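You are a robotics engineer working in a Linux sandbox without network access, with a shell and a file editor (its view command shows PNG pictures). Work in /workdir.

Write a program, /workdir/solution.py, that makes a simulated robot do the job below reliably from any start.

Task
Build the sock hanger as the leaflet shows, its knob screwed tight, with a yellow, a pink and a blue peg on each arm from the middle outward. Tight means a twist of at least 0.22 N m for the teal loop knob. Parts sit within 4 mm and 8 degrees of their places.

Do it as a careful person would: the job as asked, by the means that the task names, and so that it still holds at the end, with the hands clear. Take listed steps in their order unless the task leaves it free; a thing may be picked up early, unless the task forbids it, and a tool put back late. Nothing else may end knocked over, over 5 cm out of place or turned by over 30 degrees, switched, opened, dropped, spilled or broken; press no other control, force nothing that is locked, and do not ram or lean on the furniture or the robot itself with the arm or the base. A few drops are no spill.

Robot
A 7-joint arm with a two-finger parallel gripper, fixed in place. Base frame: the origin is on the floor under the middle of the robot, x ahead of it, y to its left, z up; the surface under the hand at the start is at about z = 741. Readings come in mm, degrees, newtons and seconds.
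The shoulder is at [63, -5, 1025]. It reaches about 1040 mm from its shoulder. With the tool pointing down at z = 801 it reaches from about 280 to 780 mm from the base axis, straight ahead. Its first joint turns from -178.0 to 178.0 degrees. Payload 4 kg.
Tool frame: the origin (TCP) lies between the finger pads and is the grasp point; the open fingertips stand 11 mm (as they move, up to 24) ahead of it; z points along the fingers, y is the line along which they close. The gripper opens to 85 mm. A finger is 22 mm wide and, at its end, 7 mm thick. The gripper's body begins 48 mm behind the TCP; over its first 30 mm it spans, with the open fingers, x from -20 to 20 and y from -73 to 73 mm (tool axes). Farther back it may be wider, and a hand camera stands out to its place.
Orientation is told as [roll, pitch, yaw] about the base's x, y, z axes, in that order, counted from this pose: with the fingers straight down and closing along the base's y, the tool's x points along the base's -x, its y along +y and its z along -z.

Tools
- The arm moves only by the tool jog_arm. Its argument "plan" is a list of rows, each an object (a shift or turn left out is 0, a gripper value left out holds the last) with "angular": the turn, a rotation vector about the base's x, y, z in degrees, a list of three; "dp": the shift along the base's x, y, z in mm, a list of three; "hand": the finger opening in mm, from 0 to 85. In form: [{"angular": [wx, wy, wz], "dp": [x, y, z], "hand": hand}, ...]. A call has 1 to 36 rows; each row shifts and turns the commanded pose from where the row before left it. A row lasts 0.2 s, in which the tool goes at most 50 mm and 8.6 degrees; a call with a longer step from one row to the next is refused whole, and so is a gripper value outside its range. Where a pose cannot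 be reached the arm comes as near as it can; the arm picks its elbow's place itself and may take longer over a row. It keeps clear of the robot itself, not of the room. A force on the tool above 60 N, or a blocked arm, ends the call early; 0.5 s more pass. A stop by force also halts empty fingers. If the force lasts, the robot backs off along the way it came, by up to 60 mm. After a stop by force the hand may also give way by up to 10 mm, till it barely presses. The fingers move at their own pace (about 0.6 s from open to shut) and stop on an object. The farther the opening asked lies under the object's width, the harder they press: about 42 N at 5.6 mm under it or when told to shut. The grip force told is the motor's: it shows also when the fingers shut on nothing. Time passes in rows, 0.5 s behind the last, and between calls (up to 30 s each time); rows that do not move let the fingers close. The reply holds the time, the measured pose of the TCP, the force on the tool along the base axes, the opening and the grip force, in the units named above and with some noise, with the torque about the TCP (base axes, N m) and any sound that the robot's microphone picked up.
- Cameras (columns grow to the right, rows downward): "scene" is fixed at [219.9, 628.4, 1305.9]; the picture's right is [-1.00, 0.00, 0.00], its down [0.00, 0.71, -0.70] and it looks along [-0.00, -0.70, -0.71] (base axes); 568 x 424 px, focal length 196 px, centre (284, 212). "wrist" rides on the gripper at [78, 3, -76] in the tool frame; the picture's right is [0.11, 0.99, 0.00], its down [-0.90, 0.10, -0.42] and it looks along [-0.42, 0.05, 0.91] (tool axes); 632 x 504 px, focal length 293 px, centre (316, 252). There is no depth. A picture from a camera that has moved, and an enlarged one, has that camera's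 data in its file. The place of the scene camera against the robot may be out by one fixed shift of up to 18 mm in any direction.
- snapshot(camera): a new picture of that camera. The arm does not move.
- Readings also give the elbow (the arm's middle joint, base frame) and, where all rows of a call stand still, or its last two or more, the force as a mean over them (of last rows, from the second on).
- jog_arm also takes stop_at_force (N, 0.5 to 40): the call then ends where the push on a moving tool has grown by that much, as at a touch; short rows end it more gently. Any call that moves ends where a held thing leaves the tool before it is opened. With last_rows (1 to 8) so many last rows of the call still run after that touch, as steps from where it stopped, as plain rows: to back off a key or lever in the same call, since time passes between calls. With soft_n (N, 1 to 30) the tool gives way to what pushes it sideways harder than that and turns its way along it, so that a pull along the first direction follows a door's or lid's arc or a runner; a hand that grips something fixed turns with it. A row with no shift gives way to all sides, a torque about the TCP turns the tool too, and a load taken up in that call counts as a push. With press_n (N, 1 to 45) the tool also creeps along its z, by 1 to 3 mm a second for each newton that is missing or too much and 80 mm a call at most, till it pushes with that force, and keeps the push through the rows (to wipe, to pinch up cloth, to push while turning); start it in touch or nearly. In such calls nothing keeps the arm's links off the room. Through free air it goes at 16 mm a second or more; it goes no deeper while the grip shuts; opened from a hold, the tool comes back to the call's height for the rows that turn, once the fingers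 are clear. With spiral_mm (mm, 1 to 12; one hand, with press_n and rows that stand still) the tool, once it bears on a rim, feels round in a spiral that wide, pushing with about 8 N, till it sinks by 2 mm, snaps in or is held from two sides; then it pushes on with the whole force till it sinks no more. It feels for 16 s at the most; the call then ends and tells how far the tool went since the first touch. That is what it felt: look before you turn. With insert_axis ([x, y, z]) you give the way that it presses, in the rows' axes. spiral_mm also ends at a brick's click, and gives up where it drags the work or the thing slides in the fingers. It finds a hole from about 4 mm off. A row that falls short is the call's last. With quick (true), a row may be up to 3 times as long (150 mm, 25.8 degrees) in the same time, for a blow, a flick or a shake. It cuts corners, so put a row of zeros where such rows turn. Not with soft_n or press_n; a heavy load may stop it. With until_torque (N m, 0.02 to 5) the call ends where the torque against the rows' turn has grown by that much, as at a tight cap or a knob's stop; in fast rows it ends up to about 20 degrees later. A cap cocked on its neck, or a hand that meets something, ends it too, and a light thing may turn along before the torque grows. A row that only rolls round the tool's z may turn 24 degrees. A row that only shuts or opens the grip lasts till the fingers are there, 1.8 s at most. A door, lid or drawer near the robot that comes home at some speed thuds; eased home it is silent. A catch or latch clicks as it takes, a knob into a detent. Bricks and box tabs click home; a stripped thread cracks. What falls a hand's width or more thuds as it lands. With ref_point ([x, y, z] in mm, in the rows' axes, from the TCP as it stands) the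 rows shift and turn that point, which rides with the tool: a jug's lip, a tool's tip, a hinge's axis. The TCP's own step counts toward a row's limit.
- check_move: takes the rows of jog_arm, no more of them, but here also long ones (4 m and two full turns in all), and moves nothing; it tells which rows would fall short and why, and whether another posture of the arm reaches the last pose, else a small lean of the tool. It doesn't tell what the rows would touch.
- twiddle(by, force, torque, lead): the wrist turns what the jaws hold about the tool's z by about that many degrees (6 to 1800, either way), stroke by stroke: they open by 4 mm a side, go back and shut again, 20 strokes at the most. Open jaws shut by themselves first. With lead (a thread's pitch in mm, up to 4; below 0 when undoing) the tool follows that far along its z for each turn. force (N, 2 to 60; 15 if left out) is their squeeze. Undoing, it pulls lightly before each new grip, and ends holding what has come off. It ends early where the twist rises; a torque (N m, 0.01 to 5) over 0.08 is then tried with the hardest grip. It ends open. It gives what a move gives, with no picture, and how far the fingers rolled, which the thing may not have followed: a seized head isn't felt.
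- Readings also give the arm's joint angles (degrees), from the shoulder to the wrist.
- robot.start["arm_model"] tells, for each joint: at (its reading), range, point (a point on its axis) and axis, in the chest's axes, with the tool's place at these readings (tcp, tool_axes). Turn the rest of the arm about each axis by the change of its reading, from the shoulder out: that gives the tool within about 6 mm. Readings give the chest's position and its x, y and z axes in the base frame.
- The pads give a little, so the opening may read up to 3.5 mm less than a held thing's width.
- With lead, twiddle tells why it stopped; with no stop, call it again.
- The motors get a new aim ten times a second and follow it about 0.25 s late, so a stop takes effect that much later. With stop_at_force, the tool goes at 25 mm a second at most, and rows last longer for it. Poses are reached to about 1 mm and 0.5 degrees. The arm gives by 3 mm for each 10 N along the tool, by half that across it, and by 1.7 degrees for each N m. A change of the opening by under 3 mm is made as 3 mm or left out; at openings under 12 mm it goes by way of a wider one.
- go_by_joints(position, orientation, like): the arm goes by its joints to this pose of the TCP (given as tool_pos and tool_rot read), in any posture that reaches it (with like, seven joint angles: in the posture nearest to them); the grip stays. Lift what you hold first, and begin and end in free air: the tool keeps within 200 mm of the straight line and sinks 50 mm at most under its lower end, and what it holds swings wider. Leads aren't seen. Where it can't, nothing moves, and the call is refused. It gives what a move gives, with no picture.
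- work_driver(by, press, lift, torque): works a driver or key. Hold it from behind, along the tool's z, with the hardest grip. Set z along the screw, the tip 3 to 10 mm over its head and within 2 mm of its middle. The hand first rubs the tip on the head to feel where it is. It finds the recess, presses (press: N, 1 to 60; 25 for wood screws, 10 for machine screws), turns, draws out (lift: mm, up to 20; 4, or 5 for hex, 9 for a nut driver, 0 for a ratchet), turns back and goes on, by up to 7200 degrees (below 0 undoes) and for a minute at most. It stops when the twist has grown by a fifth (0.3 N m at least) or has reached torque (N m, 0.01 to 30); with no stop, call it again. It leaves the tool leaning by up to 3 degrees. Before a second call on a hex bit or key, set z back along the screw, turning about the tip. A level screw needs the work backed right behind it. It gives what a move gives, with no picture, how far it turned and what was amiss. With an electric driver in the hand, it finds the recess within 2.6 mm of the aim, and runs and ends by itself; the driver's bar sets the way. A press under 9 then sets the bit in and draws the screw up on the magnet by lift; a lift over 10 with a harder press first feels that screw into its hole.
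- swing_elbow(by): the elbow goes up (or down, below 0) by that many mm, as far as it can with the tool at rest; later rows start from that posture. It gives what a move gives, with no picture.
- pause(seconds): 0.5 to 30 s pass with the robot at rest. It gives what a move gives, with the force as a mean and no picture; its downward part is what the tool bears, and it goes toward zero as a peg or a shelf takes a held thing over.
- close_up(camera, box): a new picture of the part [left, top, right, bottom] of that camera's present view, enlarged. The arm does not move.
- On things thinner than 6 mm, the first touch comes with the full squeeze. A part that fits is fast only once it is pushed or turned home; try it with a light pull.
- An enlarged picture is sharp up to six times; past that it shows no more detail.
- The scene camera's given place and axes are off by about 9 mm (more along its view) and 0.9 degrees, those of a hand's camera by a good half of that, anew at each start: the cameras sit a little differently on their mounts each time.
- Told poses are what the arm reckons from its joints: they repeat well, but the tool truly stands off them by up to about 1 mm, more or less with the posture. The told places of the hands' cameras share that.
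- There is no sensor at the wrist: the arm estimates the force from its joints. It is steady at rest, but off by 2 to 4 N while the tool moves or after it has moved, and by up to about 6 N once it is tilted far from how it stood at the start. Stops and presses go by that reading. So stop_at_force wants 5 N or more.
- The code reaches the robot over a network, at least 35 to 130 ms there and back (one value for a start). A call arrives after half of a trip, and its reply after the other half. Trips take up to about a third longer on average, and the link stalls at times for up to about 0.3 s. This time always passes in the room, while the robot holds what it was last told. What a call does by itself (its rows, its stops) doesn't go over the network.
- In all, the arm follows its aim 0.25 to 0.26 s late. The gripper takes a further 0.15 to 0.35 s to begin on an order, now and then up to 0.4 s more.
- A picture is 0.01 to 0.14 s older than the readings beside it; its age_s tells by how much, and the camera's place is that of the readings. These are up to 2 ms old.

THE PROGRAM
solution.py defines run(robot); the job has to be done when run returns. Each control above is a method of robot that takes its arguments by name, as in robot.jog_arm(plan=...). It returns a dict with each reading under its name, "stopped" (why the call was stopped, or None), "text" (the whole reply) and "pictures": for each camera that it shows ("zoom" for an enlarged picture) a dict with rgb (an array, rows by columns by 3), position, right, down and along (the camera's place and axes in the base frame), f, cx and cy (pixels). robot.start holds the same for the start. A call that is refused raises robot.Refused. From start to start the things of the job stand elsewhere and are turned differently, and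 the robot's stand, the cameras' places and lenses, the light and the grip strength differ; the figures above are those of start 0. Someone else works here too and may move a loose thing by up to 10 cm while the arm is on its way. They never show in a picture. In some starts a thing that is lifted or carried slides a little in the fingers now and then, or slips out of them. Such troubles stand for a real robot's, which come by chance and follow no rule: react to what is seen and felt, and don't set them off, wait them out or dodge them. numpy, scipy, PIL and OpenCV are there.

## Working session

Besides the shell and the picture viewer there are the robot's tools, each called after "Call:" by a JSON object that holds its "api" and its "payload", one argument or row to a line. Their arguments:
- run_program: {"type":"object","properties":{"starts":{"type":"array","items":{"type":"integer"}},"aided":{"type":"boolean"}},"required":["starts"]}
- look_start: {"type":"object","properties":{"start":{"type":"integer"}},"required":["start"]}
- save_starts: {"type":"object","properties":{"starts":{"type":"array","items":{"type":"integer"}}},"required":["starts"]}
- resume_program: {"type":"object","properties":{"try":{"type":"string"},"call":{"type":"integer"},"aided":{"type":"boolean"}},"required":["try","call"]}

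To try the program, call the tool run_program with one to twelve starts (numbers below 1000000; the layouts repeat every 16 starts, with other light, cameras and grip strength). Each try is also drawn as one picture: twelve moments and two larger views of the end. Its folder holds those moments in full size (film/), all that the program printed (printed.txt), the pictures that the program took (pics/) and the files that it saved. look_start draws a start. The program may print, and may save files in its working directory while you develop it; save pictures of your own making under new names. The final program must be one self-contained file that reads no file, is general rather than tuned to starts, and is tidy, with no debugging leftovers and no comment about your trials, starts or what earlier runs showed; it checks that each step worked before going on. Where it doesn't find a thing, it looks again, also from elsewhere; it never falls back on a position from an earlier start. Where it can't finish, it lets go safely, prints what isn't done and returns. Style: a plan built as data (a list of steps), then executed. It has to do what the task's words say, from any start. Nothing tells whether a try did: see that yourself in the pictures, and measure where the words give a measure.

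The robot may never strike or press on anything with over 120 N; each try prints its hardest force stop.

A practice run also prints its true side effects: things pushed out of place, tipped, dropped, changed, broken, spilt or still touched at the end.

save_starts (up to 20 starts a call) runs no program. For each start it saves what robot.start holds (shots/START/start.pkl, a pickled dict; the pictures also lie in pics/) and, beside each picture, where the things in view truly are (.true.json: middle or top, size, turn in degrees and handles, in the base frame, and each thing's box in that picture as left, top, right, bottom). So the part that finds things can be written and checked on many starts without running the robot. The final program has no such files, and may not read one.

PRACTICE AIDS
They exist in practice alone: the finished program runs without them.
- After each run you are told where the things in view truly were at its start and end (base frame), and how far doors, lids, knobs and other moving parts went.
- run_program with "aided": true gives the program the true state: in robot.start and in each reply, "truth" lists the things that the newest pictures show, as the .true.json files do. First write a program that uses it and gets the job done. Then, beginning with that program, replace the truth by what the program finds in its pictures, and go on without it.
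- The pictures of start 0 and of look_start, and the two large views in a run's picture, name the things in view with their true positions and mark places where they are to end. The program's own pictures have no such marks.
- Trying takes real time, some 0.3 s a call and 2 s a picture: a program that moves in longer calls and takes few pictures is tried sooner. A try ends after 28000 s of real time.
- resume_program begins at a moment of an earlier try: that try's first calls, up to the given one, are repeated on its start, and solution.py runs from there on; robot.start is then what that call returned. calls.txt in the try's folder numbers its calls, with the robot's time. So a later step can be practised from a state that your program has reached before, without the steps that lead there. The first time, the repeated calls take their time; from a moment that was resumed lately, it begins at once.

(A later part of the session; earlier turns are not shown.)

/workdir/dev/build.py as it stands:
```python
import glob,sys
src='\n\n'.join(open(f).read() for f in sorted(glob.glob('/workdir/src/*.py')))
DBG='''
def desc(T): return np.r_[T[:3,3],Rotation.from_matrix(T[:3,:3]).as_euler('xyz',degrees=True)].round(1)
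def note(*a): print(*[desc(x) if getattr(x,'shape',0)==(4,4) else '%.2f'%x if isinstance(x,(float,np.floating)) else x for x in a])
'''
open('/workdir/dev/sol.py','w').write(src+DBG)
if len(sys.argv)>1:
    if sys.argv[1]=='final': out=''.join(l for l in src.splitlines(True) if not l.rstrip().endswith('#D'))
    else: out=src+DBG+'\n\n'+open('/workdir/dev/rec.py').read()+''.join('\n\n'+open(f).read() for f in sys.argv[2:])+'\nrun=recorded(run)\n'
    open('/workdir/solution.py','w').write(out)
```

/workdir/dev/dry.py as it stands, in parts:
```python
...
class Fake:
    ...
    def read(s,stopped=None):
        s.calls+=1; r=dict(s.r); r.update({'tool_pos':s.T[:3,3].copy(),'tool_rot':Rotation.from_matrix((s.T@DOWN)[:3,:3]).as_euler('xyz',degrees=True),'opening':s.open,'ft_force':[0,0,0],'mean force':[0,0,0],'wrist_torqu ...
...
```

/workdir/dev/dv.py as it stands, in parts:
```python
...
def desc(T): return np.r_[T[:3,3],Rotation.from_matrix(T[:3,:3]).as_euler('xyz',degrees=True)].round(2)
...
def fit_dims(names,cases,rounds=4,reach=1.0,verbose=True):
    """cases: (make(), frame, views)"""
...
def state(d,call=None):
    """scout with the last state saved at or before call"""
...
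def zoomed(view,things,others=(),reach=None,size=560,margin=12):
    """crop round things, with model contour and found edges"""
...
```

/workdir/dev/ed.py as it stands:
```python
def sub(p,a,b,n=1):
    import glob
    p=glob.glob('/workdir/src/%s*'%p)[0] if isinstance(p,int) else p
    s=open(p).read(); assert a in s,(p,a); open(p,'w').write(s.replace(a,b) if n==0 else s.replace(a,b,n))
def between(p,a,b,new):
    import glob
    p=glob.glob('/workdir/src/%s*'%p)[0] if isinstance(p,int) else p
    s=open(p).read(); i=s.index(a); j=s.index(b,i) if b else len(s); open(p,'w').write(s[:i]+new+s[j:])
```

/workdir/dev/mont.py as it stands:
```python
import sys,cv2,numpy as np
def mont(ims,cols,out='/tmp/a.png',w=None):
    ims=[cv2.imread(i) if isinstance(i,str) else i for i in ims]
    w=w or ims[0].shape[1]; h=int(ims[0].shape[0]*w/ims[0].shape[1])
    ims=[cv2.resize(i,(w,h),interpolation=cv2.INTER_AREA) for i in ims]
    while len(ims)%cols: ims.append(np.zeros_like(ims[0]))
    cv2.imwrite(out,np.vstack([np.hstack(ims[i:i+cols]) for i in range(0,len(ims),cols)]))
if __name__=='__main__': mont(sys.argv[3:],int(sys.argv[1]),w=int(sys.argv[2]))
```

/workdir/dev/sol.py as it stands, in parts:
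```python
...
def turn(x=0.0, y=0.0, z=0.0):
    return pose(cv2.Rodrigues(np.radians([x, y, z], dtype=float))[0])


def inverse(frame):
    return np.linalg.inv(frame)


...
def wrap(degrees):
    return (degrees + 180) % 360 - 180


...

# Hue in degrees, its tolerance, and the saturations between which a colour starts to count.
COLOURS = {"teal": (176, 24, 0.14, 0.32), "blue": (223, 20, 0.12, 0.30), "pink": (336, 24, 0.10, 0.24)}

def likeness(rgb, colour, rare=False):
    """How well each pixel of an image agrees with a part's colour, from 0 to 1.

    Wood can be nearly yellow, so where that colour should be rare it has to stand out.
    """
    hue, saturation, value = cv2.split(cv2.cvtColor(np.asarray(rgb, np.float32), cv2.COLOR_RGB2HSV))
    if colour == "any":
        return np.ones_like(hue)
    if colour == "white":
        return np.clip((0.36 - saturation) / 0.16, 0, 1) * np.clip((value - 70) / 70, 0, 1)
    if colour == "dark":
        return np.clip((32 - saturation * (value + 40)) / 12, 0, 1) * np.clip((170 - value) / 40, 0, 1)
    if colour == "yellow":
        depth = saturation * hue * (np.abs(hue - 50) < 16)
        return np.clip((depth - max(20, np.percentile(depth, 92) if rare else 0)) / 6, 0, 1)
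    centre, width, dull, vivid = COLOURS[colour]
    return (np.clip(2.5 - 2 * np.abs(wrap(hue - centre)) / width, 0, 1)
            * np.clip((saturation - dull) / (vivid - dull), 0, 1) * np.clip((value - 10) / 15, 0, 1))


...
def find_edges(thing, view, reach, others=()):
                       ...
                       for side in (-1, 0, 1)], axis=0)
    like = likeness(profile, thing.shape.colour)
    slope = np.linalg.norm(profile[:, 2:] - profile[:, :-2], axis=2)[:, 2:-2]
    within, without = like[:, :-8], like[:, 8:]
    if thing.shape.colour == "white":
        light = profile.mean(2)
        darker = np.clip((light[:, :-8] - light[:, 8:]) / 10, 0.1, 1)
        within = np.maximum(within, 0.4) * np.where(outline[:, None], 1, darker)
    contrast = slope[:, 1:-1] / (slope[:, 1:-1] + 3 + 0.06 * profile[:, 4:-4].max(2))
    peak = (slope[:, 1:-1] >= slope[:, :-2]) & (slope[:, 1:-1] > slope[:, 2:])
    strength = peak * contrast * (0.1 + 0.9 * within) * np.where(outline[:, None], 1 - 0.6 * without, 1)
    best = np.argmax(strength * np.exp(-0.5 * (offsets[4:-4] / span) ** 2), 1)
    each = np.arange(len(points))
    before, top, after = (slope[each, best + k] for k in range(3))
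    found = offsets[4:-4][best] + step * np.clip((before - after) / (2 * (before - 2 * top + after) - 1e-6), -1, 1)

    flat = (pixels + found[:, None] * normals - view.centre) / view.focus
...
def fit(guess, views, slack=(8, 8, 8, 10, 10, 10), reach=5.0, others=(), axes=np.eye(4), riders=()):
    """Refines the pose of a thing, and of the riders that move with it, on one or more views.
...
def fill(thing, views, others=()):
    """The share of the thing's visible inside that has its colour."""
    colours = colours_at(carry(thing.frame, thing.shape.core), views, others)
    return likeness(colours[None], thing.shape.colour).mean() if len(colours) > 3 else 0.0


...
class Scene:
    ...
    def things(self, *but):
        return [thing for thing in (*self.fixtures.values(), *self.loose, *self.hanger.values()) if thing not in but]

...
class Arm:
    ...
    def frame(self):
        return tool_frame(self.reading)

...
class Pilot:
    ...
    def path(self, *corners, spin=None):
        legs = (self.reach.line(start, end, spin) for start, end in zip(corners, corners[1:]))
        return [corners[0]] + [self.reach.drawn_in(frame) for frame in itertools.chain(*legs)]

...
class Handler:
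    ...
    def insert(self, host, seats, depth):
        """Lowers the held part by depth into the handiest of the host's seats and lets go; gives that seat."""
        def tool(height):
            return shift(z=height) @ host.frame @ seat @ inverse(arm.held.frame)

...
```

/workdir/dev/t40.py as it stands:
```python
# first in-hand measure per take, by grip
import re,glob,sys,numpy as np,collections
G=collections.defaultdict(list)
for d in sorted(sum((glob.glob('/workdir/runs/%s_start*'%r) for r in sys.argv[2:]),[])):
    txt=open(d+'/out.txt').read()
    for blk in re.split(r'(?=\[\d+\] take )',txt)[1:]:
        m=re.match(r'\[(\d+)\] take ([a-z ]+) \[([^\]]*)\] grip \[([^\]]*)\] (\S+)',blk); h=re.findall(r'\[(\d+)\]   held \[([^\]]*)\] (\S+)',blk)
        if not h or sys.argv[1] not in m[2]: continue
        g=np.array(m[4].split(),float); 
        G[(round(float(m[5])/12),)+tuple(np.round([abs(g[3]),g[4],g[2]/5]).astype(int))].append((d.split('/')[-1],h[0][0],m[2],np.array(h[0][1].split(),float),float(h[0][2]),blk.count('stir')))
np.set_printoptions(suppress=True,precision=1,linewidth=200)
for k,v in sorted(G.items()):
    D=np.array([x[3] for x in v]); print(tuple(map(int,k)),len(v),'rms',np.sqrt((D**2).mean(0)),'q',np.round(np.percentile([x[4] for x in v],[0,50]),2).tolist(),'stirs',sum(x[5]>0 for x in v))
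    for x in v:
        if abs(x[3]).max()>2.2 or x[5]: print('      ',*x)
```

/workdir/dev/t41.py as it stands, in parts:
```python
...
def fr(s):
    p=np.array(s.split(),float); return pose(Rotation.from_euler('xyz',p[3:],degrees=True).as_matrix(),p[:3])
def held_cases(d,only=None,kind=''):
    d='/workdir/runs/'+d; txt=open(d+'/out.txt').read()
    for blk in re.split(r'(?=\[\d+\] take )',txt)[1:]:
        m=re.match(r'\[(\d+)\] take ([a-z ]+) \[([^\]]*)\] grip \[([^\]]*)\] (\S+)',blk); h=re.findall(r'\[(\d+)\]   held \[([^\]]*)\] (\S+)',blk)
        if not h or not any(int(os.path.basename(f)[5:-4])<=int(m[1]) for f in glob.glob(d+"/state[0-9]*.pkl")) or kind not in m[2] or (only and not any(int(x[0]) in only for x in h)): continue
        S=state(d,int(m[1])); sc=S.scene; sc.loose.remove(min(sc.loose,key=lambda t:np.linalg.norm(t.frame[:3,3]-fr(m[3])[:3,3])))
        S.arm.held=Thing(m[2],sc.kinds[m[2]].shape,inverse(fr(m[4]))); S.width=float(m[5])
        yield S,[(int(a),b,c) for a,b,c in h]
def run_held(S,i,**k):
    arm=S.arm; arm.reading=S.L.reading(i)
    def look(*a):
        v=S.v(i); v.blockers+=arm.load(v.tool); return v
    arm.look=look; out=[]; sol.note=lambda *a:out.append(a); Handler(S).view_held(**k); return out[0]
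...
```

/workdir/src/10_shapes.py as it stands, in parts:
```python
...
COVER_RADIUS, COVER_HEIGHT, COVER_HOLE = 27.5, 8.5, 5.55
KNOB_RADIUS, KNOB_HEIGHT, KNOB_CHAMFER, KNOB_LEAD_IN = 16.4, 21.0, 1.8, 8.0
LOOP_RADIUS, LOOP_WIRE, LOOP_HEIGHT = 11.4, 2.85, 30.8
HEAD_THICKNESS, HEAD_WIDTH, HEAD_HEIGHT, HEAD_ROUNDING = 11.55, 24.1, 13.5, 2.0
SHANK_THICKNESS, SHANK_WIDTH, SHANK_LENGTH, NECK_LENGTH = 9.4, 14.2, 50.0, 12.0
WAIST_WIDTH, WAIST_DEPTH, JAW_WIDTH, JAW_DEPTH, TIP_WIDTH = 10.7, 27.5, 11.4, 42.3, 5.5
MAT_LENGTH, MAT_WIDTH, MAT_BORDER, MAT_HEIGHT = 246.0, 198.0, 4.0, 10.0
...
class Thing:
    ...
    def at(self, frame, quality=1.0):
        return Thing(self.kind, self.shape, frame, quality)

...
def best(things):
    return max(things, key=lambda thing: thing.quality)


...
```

```bash
cd /workdir && sed -i 's/9.4, 14.2, 50.0, 12.0/9.4, 14.3, 50.0, 11.3/; s/= 10.7, 27.5, 11.4, 42.3, 5.5/= 10.65, 28.2, 11.7, 41.4, 6.4/' src/10_shapes.py; python3 dev/t40.py arm 020;python3 dev/t40.py cover 020; python3 dev/t40.py knob 020; grep -h " down " runs/020_*/out.txt | awk '{$1="";print}' | python3 -c "
import sys,re,numpy as np
for l in sys.stdin:
    m=re.match(r'\s*down (\S+) \[([^\]]*)\]',l); p=np.array(m[2].split(),float)
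    if np.hypot(*p[:2])>2 or np.hypot(*p[3:5])>3 or abs(p[2]-float(m[1]))>2.8: print(l.strip())"
```

```text
(1, 0, -35, -6) 1 rms [0.5 0.8 0.2 1.  0.2 0.1] q [0.96, 0.96] stirs 0
(1, 90, 0, 1) 1 rms [0.8 0.7 0.2 0.1 0.  0.5] q [0.95, 0.95] stirs 1
       020_start6 255 arm [ 0.8 -0.7 -0.2  0.1 -0.   0.5] 0.95 1
(2, 0, -20, -3) 1 rms [1.  0.5 0.4 0.4 0.3 0.3] q [1.0, 1.0] stirs 0
(2, 155, -18, 4) 1 rms [0.5 0.3 0.4 0.3 0.1 0.3] q [0.48, 0.48] stirs 0
(2, 161, 38, 4) 1 rms [0.3 0.9 0.4 0.5 0.  0.1] q [0.18, 0.18] stirs 0
(2, 164, 19, 4) 1 rms [0.5 0.6 0.5 1.8 0.2 0.8] q [0.34, 0.34] stirs 0
(2, 180, -12, 5) 3 rms [0.6 0.3 0.9 0.5 0.3 0.1] q [0.97, 0.98] stirs 1
       020_start7 62 arm [ 0.9  0.2 -1.2  0.7 -0.3 -0.1] 0.97 1
(2, 180, 0, 4) 2 rms [0.5 0.3 0.6 0.4 0.3 0.2] q [0.95, 0.97] stirs 0
(2, 180, 0, 5) 16 rms [0.5 0.3 0.6 0.3 1.7 0.2] q [0.85, 0.99] stirs 1
       020_start10 244 arm [-0.2  0.4 -0.4  0.   6.   0.4] 0.99 0
       020_start4 198 arm [-0.  -0.5 -1.1 -0.2 -0.2  0.1] 0.99 1
       020_start5 75 arm [-0.5 -0.   0.   0.3  2.8 -0.3] 0.95 0
(2, 180, 12, 5) 14 rms [0.5 0.5 0.3 0.2 1.2 0.2] q [0.98, 0.99] stirs 2
       020_start10 130 arm [-0.   0.5 -0.   0.2  3.8  0.1] 1.0 0
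       020_start11 63 arm [ 0.7  0.9 -0.3  0.  -0.2 -0. ] 1.0 1
       020_start11 92 arm [-0.6  0.8  0.2  0.2 -0.   0.2] 1.0 1
       020_start12 183 arm [-0.6  0.1  0.4 -0.3  2.6 -0. ] 0.98 0
(2, 180, 24, 5) 1 rms [0.4 0.2 0.3 0.  0.2 0.1] q [1.0, 1.0] stirs 0
(2, 180, 24, 6) 4 rms [0.7 0.2 0.7 0.1 1.4 0.2] q [0.97, 0.98] stirs 0
       020_start12 300 arm [-0.2  0.1 -0.  -0.1  2.7 -0.1] 1.0 0
(2, 180, 35, 5) 2 rms [0.7 0.3 6.1 0.2 0.4 0.4] q [0.75, 0.82] stirs 0
       020_start2 99 arm [ 0.7 -0.4 -8.6  0.3 -0.6  0.5] 0.75 0
(2, 180, 45, 4) 1 rms [0.2 0.5 0.4 0.3 1.3 0.2] q [0.89, 0.89] stirs 0
(4, 180, -40, 4) 1 rms [0.5 0.2 0.5 1.  0.  0.5] q [0.86, 0.86] stirs 0
(4, 180, -35, 4) 1 rms [0.6 0.7 0.1 1.1 0.1 0.2] q [0.87, 0.87] stirs 0
(4, 180, -24, 4) 1 rms [0.7 0.2 0.8 0.8 0.  0.3] q [0.88, 0.88] stirs 0
(5, 180, -40, 4) 1 rms [0.9 0.6 1.1 1.4 0.5 0.9] q [0.89, 0.89] stirs 0
(5, 180, -35, 4) 1 rms [0.6 0.8 0.6 0.3 0.8 0.4] q [0.92, 0.92] stirs 0
(5, 180, -30, 4) 1 rms [0.3 0.1 0.7 0.6 0.4 0.3] q [0.86, 0.86] stirs 0
(5, 180, 12, 4) 2 rms [0.6 0.4 0.9 0.2 0.2 0. ] q [0.91, 0.92] stirs 2
       020_start6 286 cover [ 0.7  0.6  0.2 -0.2 -0.2 -0. ] 0.93 1
       020_start7 182 cover [ 0.4  0.1 -1.2  0.1 -0.2  0. ] 0.91 1
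(5, 180, 24, 4) 1 rms [0.6 0.3 0.6 0.5 0.2 0.2] q [0.96, 0.96] stirs 1
       020_start0 181 cover [ 0.6  0.3 -0.6  0.5 -0.2  0.2] 0.96 1
(3, 0, -78, 2) 1 rms [0.  0.4 0.4 0.3 0.4 0.3] q [0.33, 0.33] stirs 0
(3, 30, 90, 2) 1 rms [1.4 0.6 0.5 1.2 1.9 0.1] q [0.8, 0.8] stirs 0
(3, 180, -53, 5) 1 rms [1.  0.6 1.2 0.6 2.  0.1] q [0.77, 0.77] stirs 0
(3, 180, -24, 6) 1 rms [1.4 2.4 0.6 7.7 5.1 0.2] q [0.46, 0.46] stirs 0
       020_start4 54 knob [-1.4  2.4  0.6  7.7  5.1  0.2] 0.46 0
(3, 180, 12, 6) 1 rms [0.8 2.2 1.9 0.3 0.8 0.1] q [0.8, 0.8] stirs 0
(3, 180, 24, 6) 1 rms [0.2 1.2 0.7 1.1 0.9 0. ] q [0.56, 0.56] stirs 0
(3, 180, 35, 5) 2 rms [0.4 0.  0.2 0.3 0.8 0.2] q [0.63, 0.76] stirs 0
(3, 180, 45, 5) 2 rms [1.  0.1 0.2 0.4 1.5 0.5] q [0.76, 0.79] stirs 0Traceback (most recent call last):
  File "<string>", line 4, in <module>
    m=re.match(r'\s*down (\S+) \[([^\]]*)\]',l); p=np.array(m[2].split(),float)
                                                            ~^^^
TypeError: 'NoneType' object is not subscriptable
```

```bash
cd /workdir && grep -B3 "knob does not lie" runs/020_start10/out.txt runs/020_start12/out.txt runs/020_start0/out.txt | grep -v "hanger\|Trying\|joints\|SAVED" | cut -c14-190
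```

```text
t10/out.txt-[291]   seen [-0.1 -0.7  0.5 -0.7  0.1  0.3] 0.38

t10/out.txt-[313] take knob [ 510.4  334.2  756.3   92.2   87.7 -119.2] grip [-11.9   0.   27.2 180.   35.  180. ] 31.49 0.60 10
t10/out.txt-[320]   seen [-0.   0.3 -0.3  1.2 -0.3 -0.7] 0.38

t10/out.txt-[355]   seen [ 0.9 -0.1 -0.6  0.7 -1.5 -0.3] 0.36

t10/out.txt-[372] take knob [510.9 333.3 758.1 152.6  83.2 -60. ] grip [-13.5   0.   26.1 180.   45.  180. ] 31.49 1.00 10
t10/out.txt-[378]   seen [ 2.3 -0.4  0.2 -0.2 -5.4 -1.6] 0.45

t10/out.txt-[419] take knob [509.8 333.8 756.1 -12.5  81.3 135.5] grip [ -4.9   0.   29.6 180.   24.  180. ] 31.49 0.28 10
t10/out.txt-[426]   seen [ 0.5  0.7  1.5  3.1 -0.  -0.9] 0.27

t10/out.txt-[461]   seen [ 0.5 -0.2 -0.1  0.5 -1.3 -0.2] 0.36

t12/out.txt-[51] take knob [655.4 273.1 761.4  83.7  58.7  40.3] grip [-11.3   6.5  10.   30.   90.    0. ] 32.24 0.00 10
t12/out.txt-[57]   seen [ 0.7  0.7 -0.   0.5 -0.  -1. ] 0.38

t12/out.txt-[79] take knob [654.4 273.9 762.9  96.3  57.9  52.7] grip [-11.3   6.5  10.   30.   90.    0. ] 32.24 0.00 10
t12/out.txt-[85]   seen [ 1.3  0.6  1.   0.2 -0.9  0.1] 0.49

t12/out.txt-[107] take knob [654.3 273.6 763.7  99.2  57.6  55.3] grip [-11.3   6.5  10.   30.   90.    0. ] 32.24 0.00 10
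t12/out.txt-[113]   seen [ 1.8  0.6  0.8 -0.3 -2.1  0.1] 0.49

t12/out.txt-[341] take knob [545.4  80.6 761.6  75.2  63.5 170.3] grip [ -11.7    6.7   26.  -180.   -45.   -30. ] 32.24 1.00 10
t12/out.txt-[346]   seen [-0.7 -0.4 -0.3 -1.1  1.5  0.3] 0.20

t0/out.txt-[194] take knob [636.7 412.2 751.3  -0.4  -1.4 -68.7] grip [  -1.8   -1.8   28.7 -180.    12.  -135. ] 32.83 0.07 10
t0/out.txt-[200]   seen [-1.8 -1.5  0.6  0.1  1.2 -0.1] 0.45
```

```bash
cd /workdir && cat > dev/t44.py <<'EOF'
# 'seen' pictures of a kind at approach
from t41 import *
def seen_cases(d,kind):
    d='/workdir/runs/'+d; txt=open(d+'/out.txt').read()
    ns=sorted(int(os.path.basename(f)[5:-4]) for f in glob.glob(d+'/state[0-9]*.pkl'))
    for blk in re.split(r'(?=\[\d+\] take )',txt)[1:]:
        m=re.match(r'\[(\d+)\] take ([a-z ]+) \[([^\]]*)\] grip \[([^\]]*)\] (\S+)',blk); h=re.findall(r'\[(\d+)\]   seen \[([^\]]*)\] (\S+)',blk)
        if not h or kind not in m[2] or not ns: continue
        S=state(d,max(int(m[1]),ns[0])); sc=S.scene; ps=[t for t in sc.loose if t.kind==m[2]]
        if not ps: continue
        p=min(ps,key=lambda t:np.linalg.norm(t.frame[:3,3]-fr(m[3])[:3,3])); p.frame=fr(m[3])
        yield S,p,int(h[0][0]),float(h[0][2])
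if __name__=='__main__':
  ims=[]
  for d in sorted(glob.glob('/workdir/runs/020_*')+glob.glob('/workdir/runs/019_*')):
    for S,p,i,q in seen_cases(os.path.basename(d),sys.argv[1]):
        v=S.v(i); o=S.scene.things(p); t=fit(p,[v],(5,5,.7,2.5,2.5,5),4,o); print(d[-11:],i,q,'edge %.2f fill %.2f'%(t.quality,fill(t,[v],o)))
        if q<.5: ims.append(zoomed(v,[t],o,reach=1,size=500))
  mont([ims[k] for k in (0,1,3,-5,-4,-1)],3,'/tmp/m.png',500)
EOF
python3 dev/t44.py knob
```

```text
019_start13 192 0.78 edge 0.79 fill 0.95
019_start15 233 0.97 edge 0.96 fill 1.00
/019_start3 190 0.73 edge 0.74 fill 0.94
/019_start3 259 0.81 edge 0.81 fill 0.88
/019_start8 280 0.92 edge 0.92 fill 1.00
/019_start9 213 0.74 edge 0.74 fill 0.99
/020_start0 200 0.45 edge 0.44 fill 0.89
/020_start0 225 0.69 edge 0.70 fill 0.89
020_start10 85 0.86 edge 0.85 fill 0.97
020_start10 291 0.38 edge 0.45 fill 0.76
020_start10 320 0.38 edge 0.44 fill 0.75
020_start10 355 0.36 edge 0.44 fill 0.74
020_start10 378 0.45 edge 0.52 fill 0.82
020_start10 426 0.27 edge 0.31 fill 0.74
020_start10 461 0.36 edge 0.42 fill 0.75
020_start11 218 0.03 edge 0.16 fill 0.18
020_start12 57 0.38 edge 0.44 fill 0.75
020_start12 85 0.49 edge 0.54 fill 0.79
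020_start12 113 0.49 edge 0.53 fill 0.81
020_start12 141 0.5 edge 0.53 fill 0.82
020_start12 346 0.2 edge 0.33 fill 0.54
020_start12 369 0.68 edge 0.68 fill 0.92
020_start13 249 0.77 edge 0.77 fill 0.95
/020_start2 229 0.53 edge 0.53 fill 0.92
/020_start4 44 0.98 edge 0.98 fill 1.00
/020_start4 243 0.51 edge 0.50 fill 0.91
/020_start6 304 0.74 edge 0.74 fill 0.99
/020_start7 200 0.77 edge 0.82 fill 0.99
```

View /tmp/m.png

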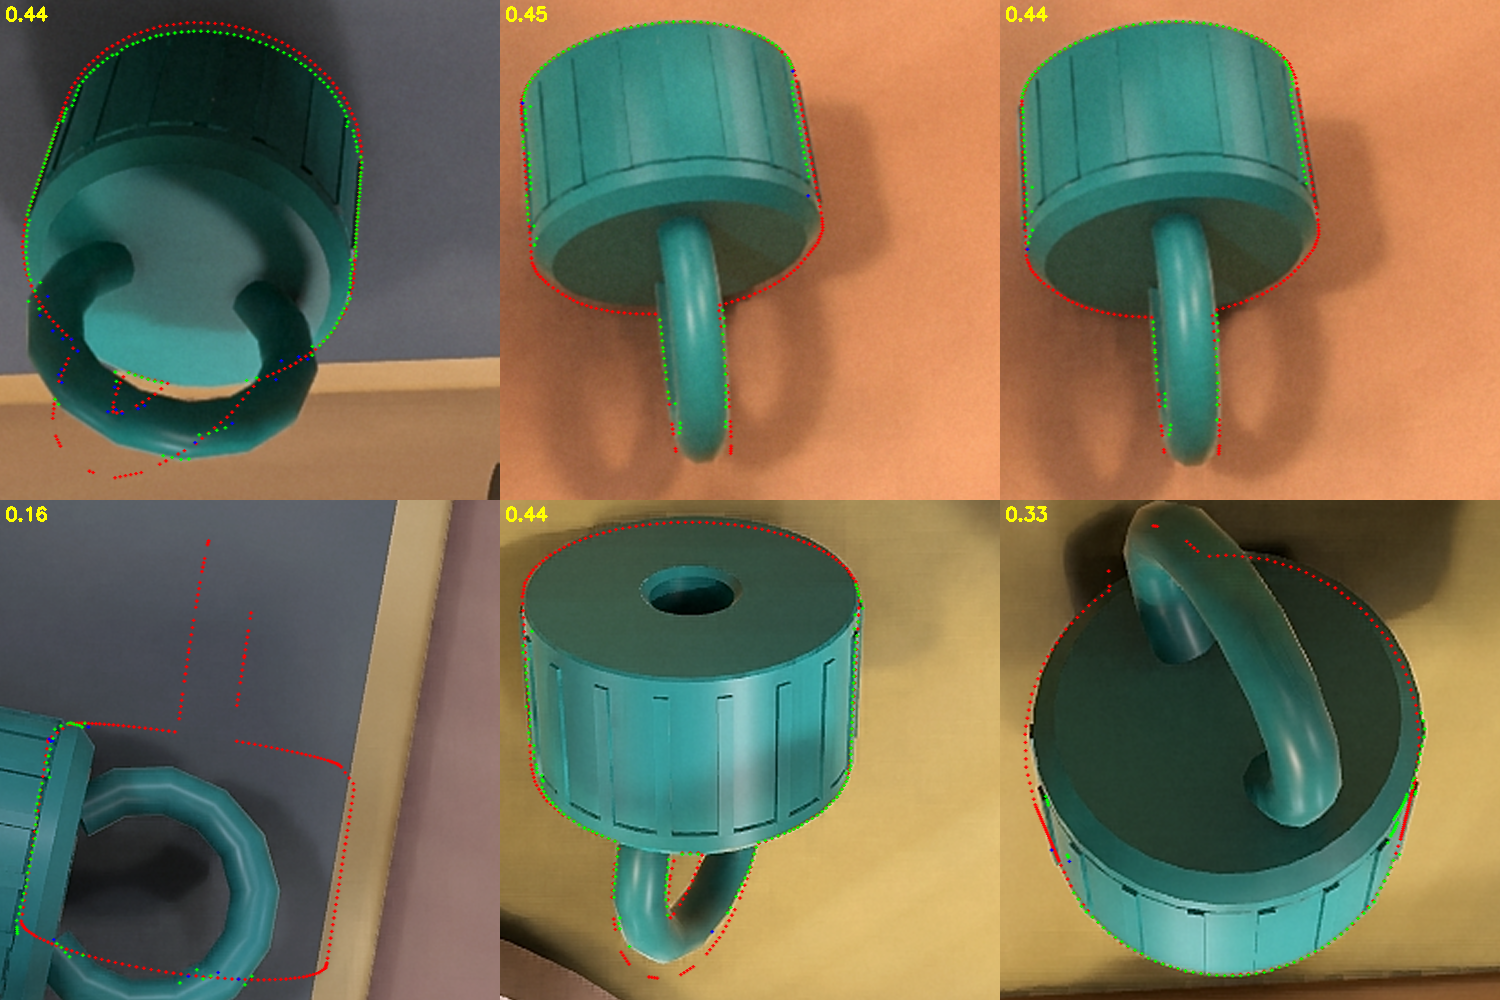

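```bash
cd /workdir && cat > /tmp/e.py <<'EOF'
import sys; sys.path.insert(0,'dev')
from ed import *
sub(20,'''# Hue in degrees, its tolerance, and the saturations between which a colour starts to count.
COLOURS = {"teal": (176, 24, 0.14, 0.32), "blue": (223, 20, 0.12, 0.30), "pink": (336, 24, 0.10, 0.24)}''','''# Hue in degrees, its tolerance, and the saturations between which a colour starts to count.
COLOURS = {"teal": (153, 41, 0.13, 0.28), "blue": (223, 15, 0.12, 0.30), "pink": (336, 18, 0.10, 0.24)}''')
sub(20,'np.clip(2.5 - 2 * np.abs(wrap(hue - centre)) / width, 0, 1)','np.clip(1 + (width - np.abs(wrap(hue - centre))) / 11, 0, 1)')
sub(20,'''    contrast = slope[:, 1:-1] /''','''    if thing.shape.colour == "teal":
        # A glossy face seen at a slant mirrors the table, yet stays greener than it.
        green = (profile[..., 1] - profile[..., 0]) / (profile[..., 1] + profile[..., 0] + 20)
        within = np.maximum(within, np.clip(5 * (green[:, :-8] - np.maximum(green[:, 8:], -0.13)), 0, 0.4))
    contrast = slope[:, 1:-1] /''')
EOF
python3 /tmp/e.py; cat > dev/t45.py <<'EOF'
from t44 import *
import dv
cases=[]
for d in sorted(glob.glob('/workdir/runs/020_*')+glob.glob('/workdir/runs/019_*')):
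    for S,p,i,q in seen_cases(os.path.basename(d),'knob'):
        v=S.v(i); o=S.scene.things(p); t0=fit(p,[v],(5,5,.7,2.5,2.5,5),4,o); t=best(fit(p.at(p.frame@turn(z=a)),[v],(5,5,2,5,5,5),4,o) for a in range(0,180,15)); print(d[-11:],i,q,'edge %.2f -> %.2f fill %.2f'%(t0.quality,t.quality,fill(t,[v],o)),desc(inverse(p.frame)@t.frame).round(1),(t.middle-p.middle).round(1))
        if t.quality>.6: cases.append((functools.partial(knob_shape,S.scene.scale),t.frame,[v]))
dv.fit=lambda t,v,reach: fit(t,v,(2,2,.5,3,3,3),reach)
out=fit_dims(['KNOB_HEIGHT','KNOB_CHAMFER','LOOP_RADIUS','LOOP_WIRE','LOOP_HEIGHT'],cases,rounds=5)
print([round(float(t.quality),2) for t in out])
mont([zoomed(c[2][0],[t],reach=.6,size=400) for c,t in sorted(zip(cases,out),key=lambda p:p[1].quality)][:8],4,'/tmp/m.png',400)
EOF
python3 dev/t45.py
```

```text
019_start13 192 0.78 edge 0.82 -> 0.84 fill 0.97 [ 0.7  0.  -0.6  0.4 -1.9  2.4] [ 0.  -0.1 -0.6]
019_start15 233 0.97 edge 0.96 -> 0.98 fill 1.00 [ 0.  -0.2 -0.8  0.5 -0.4 42.7] [ 0.4 -0.1 -0.9]
/019_start3 190 0.73 edge 0.79 -> 0.89 fill 0.97 [ 1.3  0.5 -0.2 -0.   1.1  3.2] [ 0.3 -0.4 -1.7]
/019_start3 259 0.81 edge 0.81 -> 0.92 fill 0.98 [ 0.7  0.6 -0.2  1.2 -0.1 53. ] [ 0.2  1.  -0.2]
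/019_start8 280 0.92 edge 0.92 -> 0.93 fill 1.00 [ 0.  -0.3 -0.7  0.1 -1.3 77.1] [ 0.8  0.1 -0.7]
/019_start9 213 0.74 edge 0.81 -> 0.86 fill 1.00 [-0.2 -0.8 -0.  -0.   1.8 -7.6] [-1.   0.1 -0.1]
/020_start0 200 0.45 edge 0.51 -> 0.78 fill 1.00 [ -1.4  -0.9   0.2  -1.1  -2.  120.1] [-2.2  0.6  0.1]
/020_start0 225 0.69 edge 0.70 -> 0.78 fill 0.93 [ -0.3  -2.    0.5  -0.2  -3.6 164.7] [-2.6  0.1  0.5]
020_start10 85 0.86 edge 0.90 -> 0.87 fill 0.97 [ 1.1 -0.4  0.1 -0.3 -0.6  0.5] [ 0.3 -0.2 -0.8]
020_start10 291 0.38 edge 0.79 -> 0.79 fill 0.91 [ 1.6 -0.5 -1.1 -1.1  1.8  6.6] [ 0.9 -0.6 -2.2]
020_start10 320 0.38 edge 0.76 -> 0.76 fill 0.92 [ 1.5  0.5 -1.3  1.4 -0.3 -1. ] [ 1.1 -0.7 -1.4]
020_start10 355 0.36 edge 0.80 -> 0.78 fill 0.94 [ 2.  -0.2 -1.6 -0.6 -1.2  8.9] [ 1.4 -0.8 -1.5]
020_start10 378 0.45 edge 0.87 -> 0.88 fill 0.90 [ 3.5 -0.2 -0.2  0.1 -6.2 -1.9] [ 0.4 -0.2 -1.2]
020_start10 426 0.27 edge 0.56 -> 0.86 fill 0.93 [ 1.2 -0.3 -1.6  0.8  8.2  0.4] [ 1.4 -0.1 -4.5]
020_start10 461 0.36 edge 0.70 -> 0.77 fill 0.92 [ 2.  -0.1 -1.3  0.4 -0.6 -0.3] [ 1.2 -0.5 -1.8]
020_start11 218 0.03 edge 0.21 -> 0.23 fill 0.18 [ 1.4  2.8 -1.1  3.9 -1.6 -0.2] [-1.5  0.9 -0.7]
020_start12 57 0.38 edge 0.75 -> 0.91 fill 0.92 [  1.    0.6   0.5  -1.   -4.1 167.2] [ 1.2  0.4 -2.1]
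020_start12 85 0.49 edge 0.78 -> 0.85 fill 0.89 [  2.3   0.    1.8  -0.1   2.9 166.3] [ 1.9 -0.5 -1. ]
020_start12 113 0.49 edge 0.79 -> 0.85 fill 0.86 [  2.9  -0.1   1.8   0.5   4.4 166.8] [ 1.9 -0.3 -1. ]
020_start12 141 0.5 edge 0.78 -> 0.88 fill 0.87 [  3.   -0.2   2.1   0.3   3.9 166.4] [ 2.1 -0.6 -1.3]
020_start12 346 0.2 edge 0.79 -> 0.86 fill 0.89 [-0.8 -0.2 -0.4  2.4  3.4 -1.9] [ 0.9 -0.3 -1. ]
020_start12 369 0.68 edge 0.76 -> 0.78 fill 0.96 [ 0.8 -1.   0.3 -0.6 -1.9  2. ] [ 0.6  0.4 -0.4]
020_start13 249 0.77 edge 0.79 -> 0.87 fill 0.97 [ 0.3 -0.2 -0.   0.4 -2.3  1.9] [-0.5 -0.5 -0.1]
/020_start2 229 0.53 edge 0.98 -> 0.97 fill 0.99 [-1.6  0.9 -1.3 -0.6 -1.   1.1] [ 1.9 -1.3 -1.2]
/020_start4 44 0.98 edge 0.98 -> 0.99 fill 1.00 [  0.1  -1.   -0.8  -0.4   1.  164.2] [ 1.1 -0.3 -0.7]
/020_start4 243 0.51 edge 0.69 -> 0.73 fill 0.88 [ -0.1   0.4  -1.7   1.8   0.2 120. ] [ 0.1  1.  -1.7]
/020_start6 304 0.74 edge 0.82 -> 0.89 fill 0.99 [ 1.8  0.5 -0.8 -0.7 -1.3  3.9] [-0.1 -1.  -1.3]
/020_start7 200 0.77 edge 0.83 -> 0.86 fill 1.00 [ 1.3 -0.4 -1.2 -1.  -0.8  4.5] [ 0.6 -1.  -1. ]
KNOB_HEIGHT=20.85(0.06), KNOB_CHAMFER=1.96(0.05), LOOP_RADIUS=11.42(0.05), LOOP_WIRE=2.66(0.02), LOOP_HEIGHT=29.77(0.09) | med 0.031
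[0.93, 0.95, 0.93, 0.88, 0.91, 0.91, 0.89, 0.95, 0.99, 0.81, 0.88, 0.8, 0.95, 0.94, 0.86, 0.91, 0.88, 0.88, 0.89, 0.86, 0.9, 0.91, 0.98, 0.95, 0.75, 0.87, 0.86]
```

View /tmp/m.png

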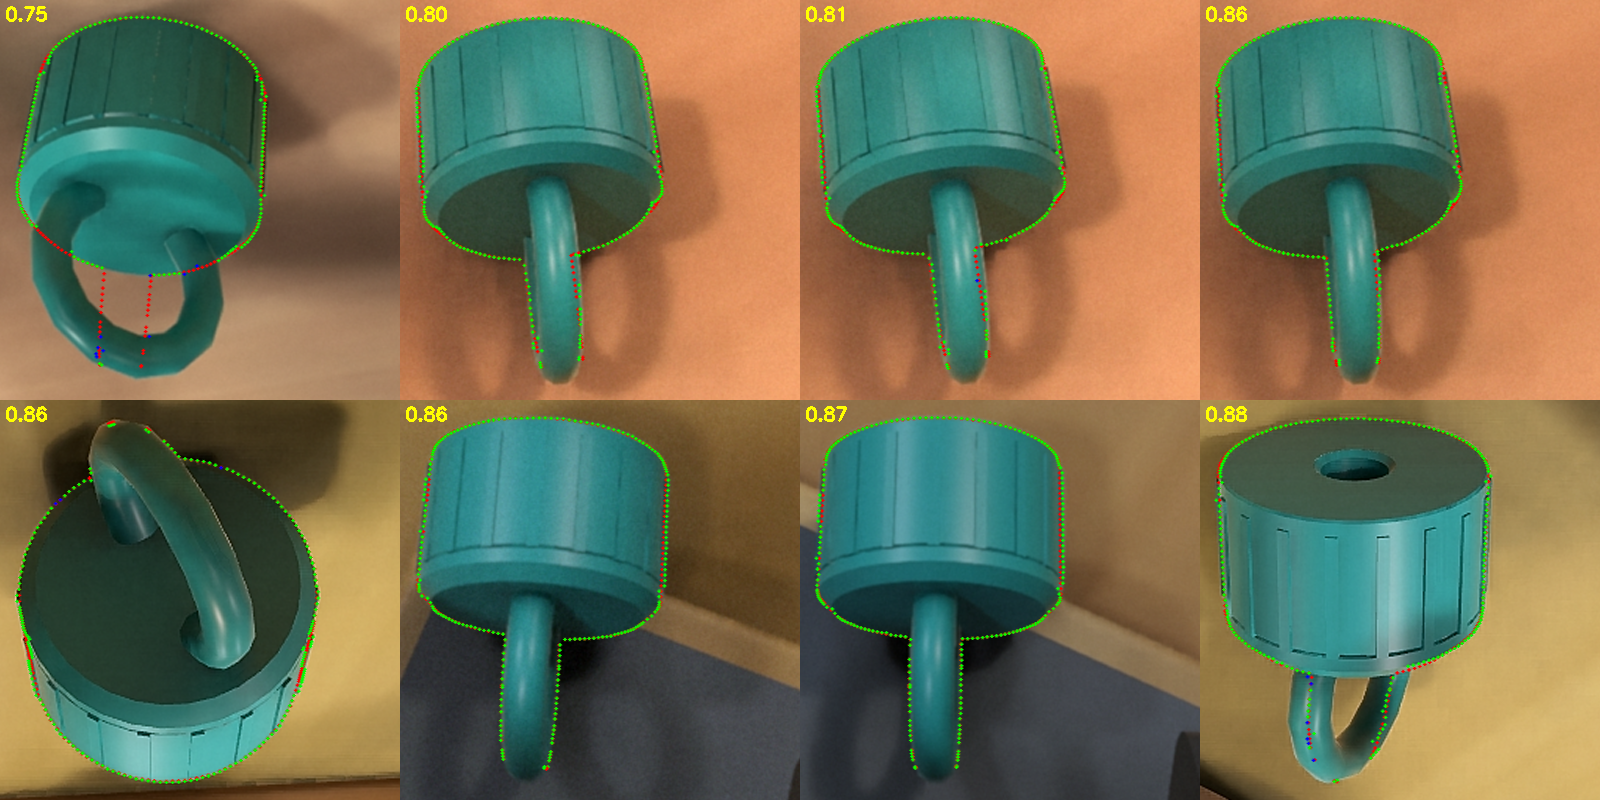

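```bash
cd /workdir && sed -i 's/= 16.4, 21.0, 1.8, 8.0/= 16.25, 20.7, 1.95, 8.0/; s/= 11.4, 2.85, 30.8/= 11.35, 2.65, 29.5/' src/10_shapes.py && python3 dev/t45.py | cut -c1-130
```

```text
019_start13 192 0.78 edge 0.94 -> 0.95 fill 1.00 [-0.7 -0.3  0.5  0.1 -0.7  1.4] [-1.  -0.4  0.5]
019_start15 233 0.97 edge 0.95 -> 0.98 fill 1.00 [  0.1  -0.6   1.    0.1   0.3 106.9] [ 0.5 -0.1  1. ]
/019_start3 190 0.73 edge 0.90 -> 0.90 fill 0.99 [-0.2  0.2  0.4  0.   0.7  2.1] [-0.3 -0.2 -0. ]
/019_start3 259 0.81 edge 0.80 -> 0.87 fill 0.97 [ 1.   0.5  0.8  0.2 -1.1 53.8] [0.2 0.7 0.8]
/019_start8 280 0.92 edge 0.91 -> 0.93 fill 1.00 [ 0.  -0.3  1.3  1.2 -0.9 32. ] [0.9 0.2 1.3]
/019_start9 213 0.74 edge 0.90 -> 0.91 fill 1.00 [  0.1  -0.4   0.2   1.2  -0.1 173.1] [-0.1 -0.2  0.2]
/020_start0 200 0.45 edge 0.61 -> 0.95 fill 1.00 [ -1.   -0.7   0.2   0.5  -1.3 123.2] [-1.2  0.2  0.2]
/020_start0 225 0.69 edge 0.86 -> 0.93 fill 0.95 [ -0.2  -1.3   0.4   0.5  -2.8 167.9] [-1.5 -0.3  0.4]
020_start10 85 0.86 edge 0.90 -> 0.97 fill 1.00 [-1.  -0.3  0.9 -0.2 -0.7  1.3] [0.8 0.3 1.3]
020_start10 291 0.38 edge 0.87 -> 0.84 fill 0.94 [-0.  -0.6 -0.  -0.7  1.3 -0.8] [ 0.2  0.2 -0.4]
020_start10 320 0.38 edge 0.86 -> 0.87 fill 0.96 [-0.2  0.4 -0.1  1.4 -0.6 -1.9] [0.2 0.  0.4]
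020_start10 355 0.36 edge 0.85 -> 0.88 fill 0.96 [ 0.3 -0.2 -0.4  0.3 -1.5 -1.4] [0.5 0.1 0.2]
020_start10 378 0.45 edge 0.94 -> 0.96 fill 0.94 [  1.7  -0.3   0.6  -0.4   6.6 176.7] [-0.3  0.6  0.6]
020_start10 426 0.27 edge 0.70 -> 0.93 fill 0.95 [-0.1 -0.3 -0.3  0.7  7.6 -0.4] [ 0.4  0.5 -2.7]
020_start10 461 0.36 edge 0.80 -> 0.82 fill 0.95 [ 0.2 -0.2 -0.1  0.4 -0.9 -1.2] [0.3 0.2 0.1]
020_start11 218 0.03 edge 0.22 -> 0.25 fill 0.23 [ 1.4  2.6 -1.1  3.8 -0.5 -1. ] [-1.4  0.7 -1.2]
020_start12 57 0.38 edge 0.94 -> 0.96 fill 0.98 [-0.8  1.4 -0.4  1.5  3.9  1.7] [ 0.5  1.1 -0.1]
020_start12 85 0.49 edge 0.95 -> 0.94 fill 0.95 [ 0.8  0.8  1.1 -0.8 -2.4  1.1] [ 1.4 -0.1  0.6]
020_start12 113 0.49 edge 0.95 -> 0.95 fill 0.92 [ 1.4  0.7  1.  -1.4 -3.8  1.3] [1.4 0.  0.6]
020_start12 141 0.5 edge 0.95 -> 0.95 fill 0.93 [ 1.4  0.6  1.3 -1.5 -3.3  1.3] [ 1.6 -0.2  0.4]
020_start12 346 0.2 edge 0.64 -> 0.77 fill 0.90 [ -1.2   0.    1.7  -0.5  -3.9 151.3] [ 0.6  1.7 -0.1]
020_start12 369 0.68 edge 0.91 -> 0.90 fill 1.00 [-0.8 -0.1  1.5 -0.4 -2.3  1.5] [0.5 1.6 1.4]
020_start13 249 0.77 edge 0.91 -> 0.88 fill 0.99 [-1.  -0.6  1.   0.  -0.7  0.9] [-1.2 -0.7  1. ]
/020_start2 229 0.53 edge 0.97 -> 0.97 fill 0.99 [-0.8  0.6  0.3 -1.4 -2.6  2.3] [ 1.6 -1.2  0.4]
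/020_start4 44 0.98 edge 0.99 -> 0.99 fill 1.00 [ 0.1 -0.8  1.1  0.1 -1.5 58.8] [ 1.3 -0.1  1.1]
/020_start4 243 0.51 edge 0.92 -> 0.92 fill 1.00 [ 0.5 -0.5 -0.6 -0.5  1.7  1.1] [ 1.2  0.2 -0.6]
/020_start6 304 0.74 edge 0.81 -> 0.87 fill 1.00 [-0.3  0.6  0.1 -0.6 -1.4  4.9] [-0.7 -0.5  0.8]
/020_start7 200 0.77 edge 0.86 -> 0.86 fill 1.00 [-0.7 -0.3 -0.3 -0.8 -0.8  5.2] [ 0.1 -0.4  1. ]
KNOB_HEIGHT=20.69(0.06), KNOB_CHAMFER=1.97(0.05), LOOP_RADIUS=11.34(0.05), LOOP_WIRE=2.60(0.01), LOOP_HEIGHT=29.54(0.07) | med 0.0
[0.92, 0.94, 0.91, 0.83, 0.92, 0.91, 0.91, 0.94, 0.98, 0.9, 0.9, 0.88, 0.96, 0.93, 0.86, 0.95, 0.93, 0.95, 0.94, 0.78, 0.88, 0.92,
```

View /tmp/m.png

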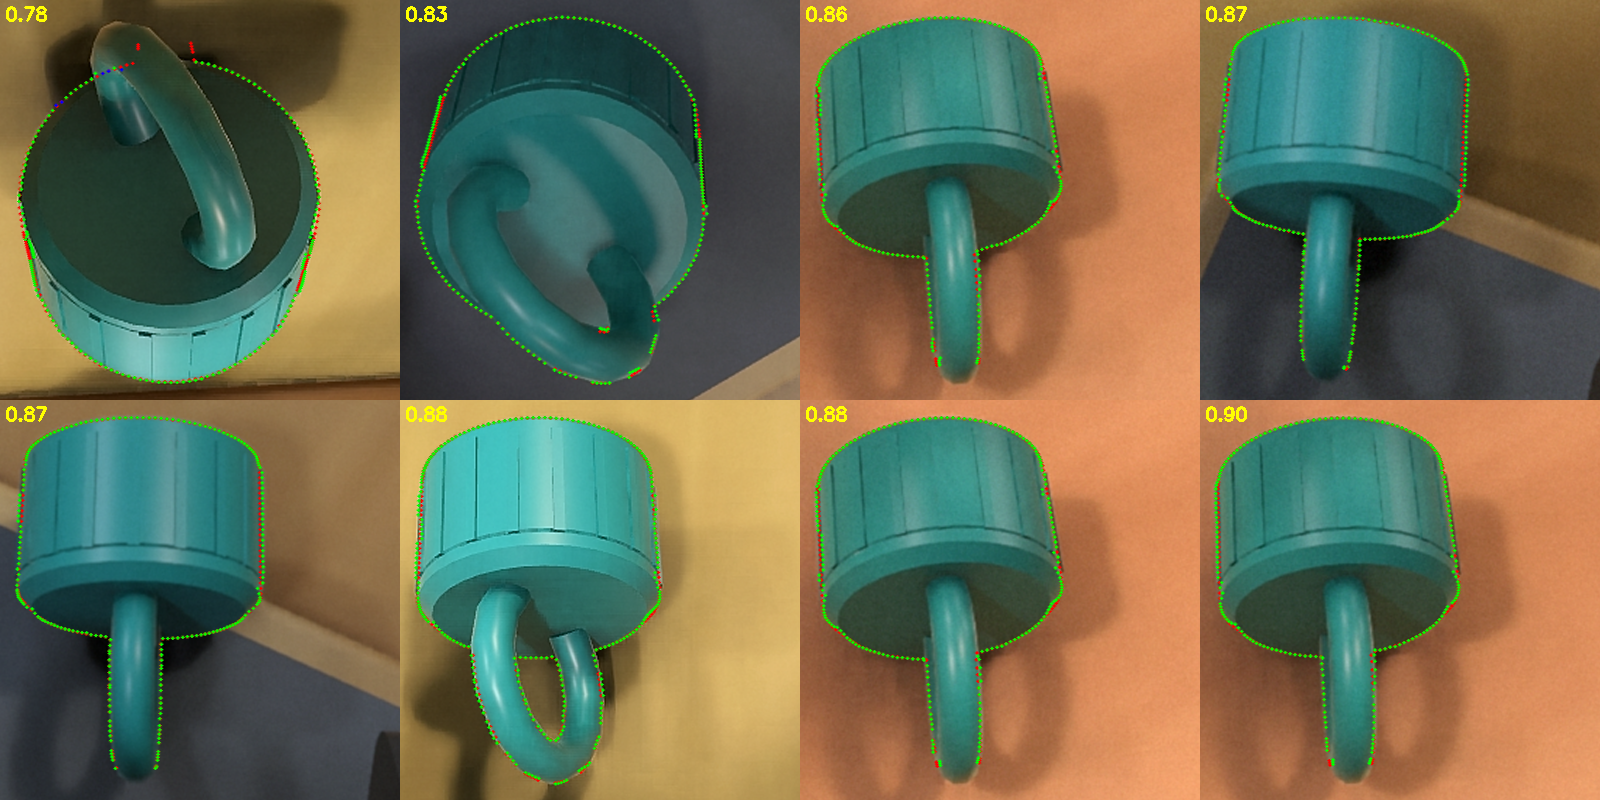

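```bash
cd /workdir && sed -i 's/= 16.25, 20.7, 1.95, 8.0/= 16.3, 20.75, 2.0, 8.0/; s/= 11.35, 2.65, 29.5/= 11.35, 2.6, 29.6/' src/10_shapes.py && cat > dev/t46.py <<'EOF'
from t41 import *
ims=[];Q=[]
for d in sorted(glob.glob('/workdir/runs/%s_*'%sys.argv[2])):
    for S,h in held_cases(os.path.basename(d),kind=sys.argv[1]):
        i=h[0][0]; o=run_held(S,i); Q.append(o[2])
        if o[2]<float(sys.argv[3]) or abs(desc(o[1])).max()>2:
            print(d[-11:],i,'old',' '.join(h[0][1].split()),h[0][2],'new',desc(o[1]).round(1),'%.2f'%o[2],o[4]); v=S.v(i)
            ims.append((o[2],zoomed(v,[S.arm.held.at(v.tool@S.arm.held.frame,o[2])],S.scene.things(),reach=.6,size=400)))
print(len(Q),np.percentile(Q,[0,10,50]))
mont([x[1] for x in sorted(ims,key=lambda x:x[0])][:8],4,'/tmp/m.png',400)
EOF
python3 dev/t46.py knob 020 1.1
```

```text
/020_start0 236 old -0.8 2.2 -1.9 -0.3 0.8 0.1 0.80 new [-0.5  0.3  0.  -1.6  0.9  0.2] 0.80 
020_start12 380 old 0.5 -0. 0.1 -0.3 -0.8 0.1 0.63 new [ 0.   0.3  0.1 -0.1 -1.2  0.6] 0.96 
020_start13 261 old 0.2 -0. -0.3 -0.2 0.8 -0.3 0.90 new [-0.9 -0.5 -0.2 -0.8  0.8 -0.8] 0.95 
/020_start2 240 old -1. 0.6 -1.2 0.6 2. -0.1 0.77 new [-0.4  0.2  0.6 -1.  -2.1  0.6] 0.72 
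/020_start4 254 old -0.2 1.2 -0.7 1.1 0.9 0. 0.56 new [-0.1 -0.1  0.1  0.6  0.8  0.5] 0.88 
/020_start6 315 old -1.1 0.1 0.1 -0.4 2.1 -0.5 0.76 new [-0.9  0.  -0.2 -0.4  1.1 -0.6] 0.91 
/020_start7 211 old 0.9 0. 0.2 -0.3 -0. -0.4 0.82 new [-0.1 -0.   0.7  0.2 -0.5  0.2] 0.82 
7 [0.72 0.77 0.88]
```

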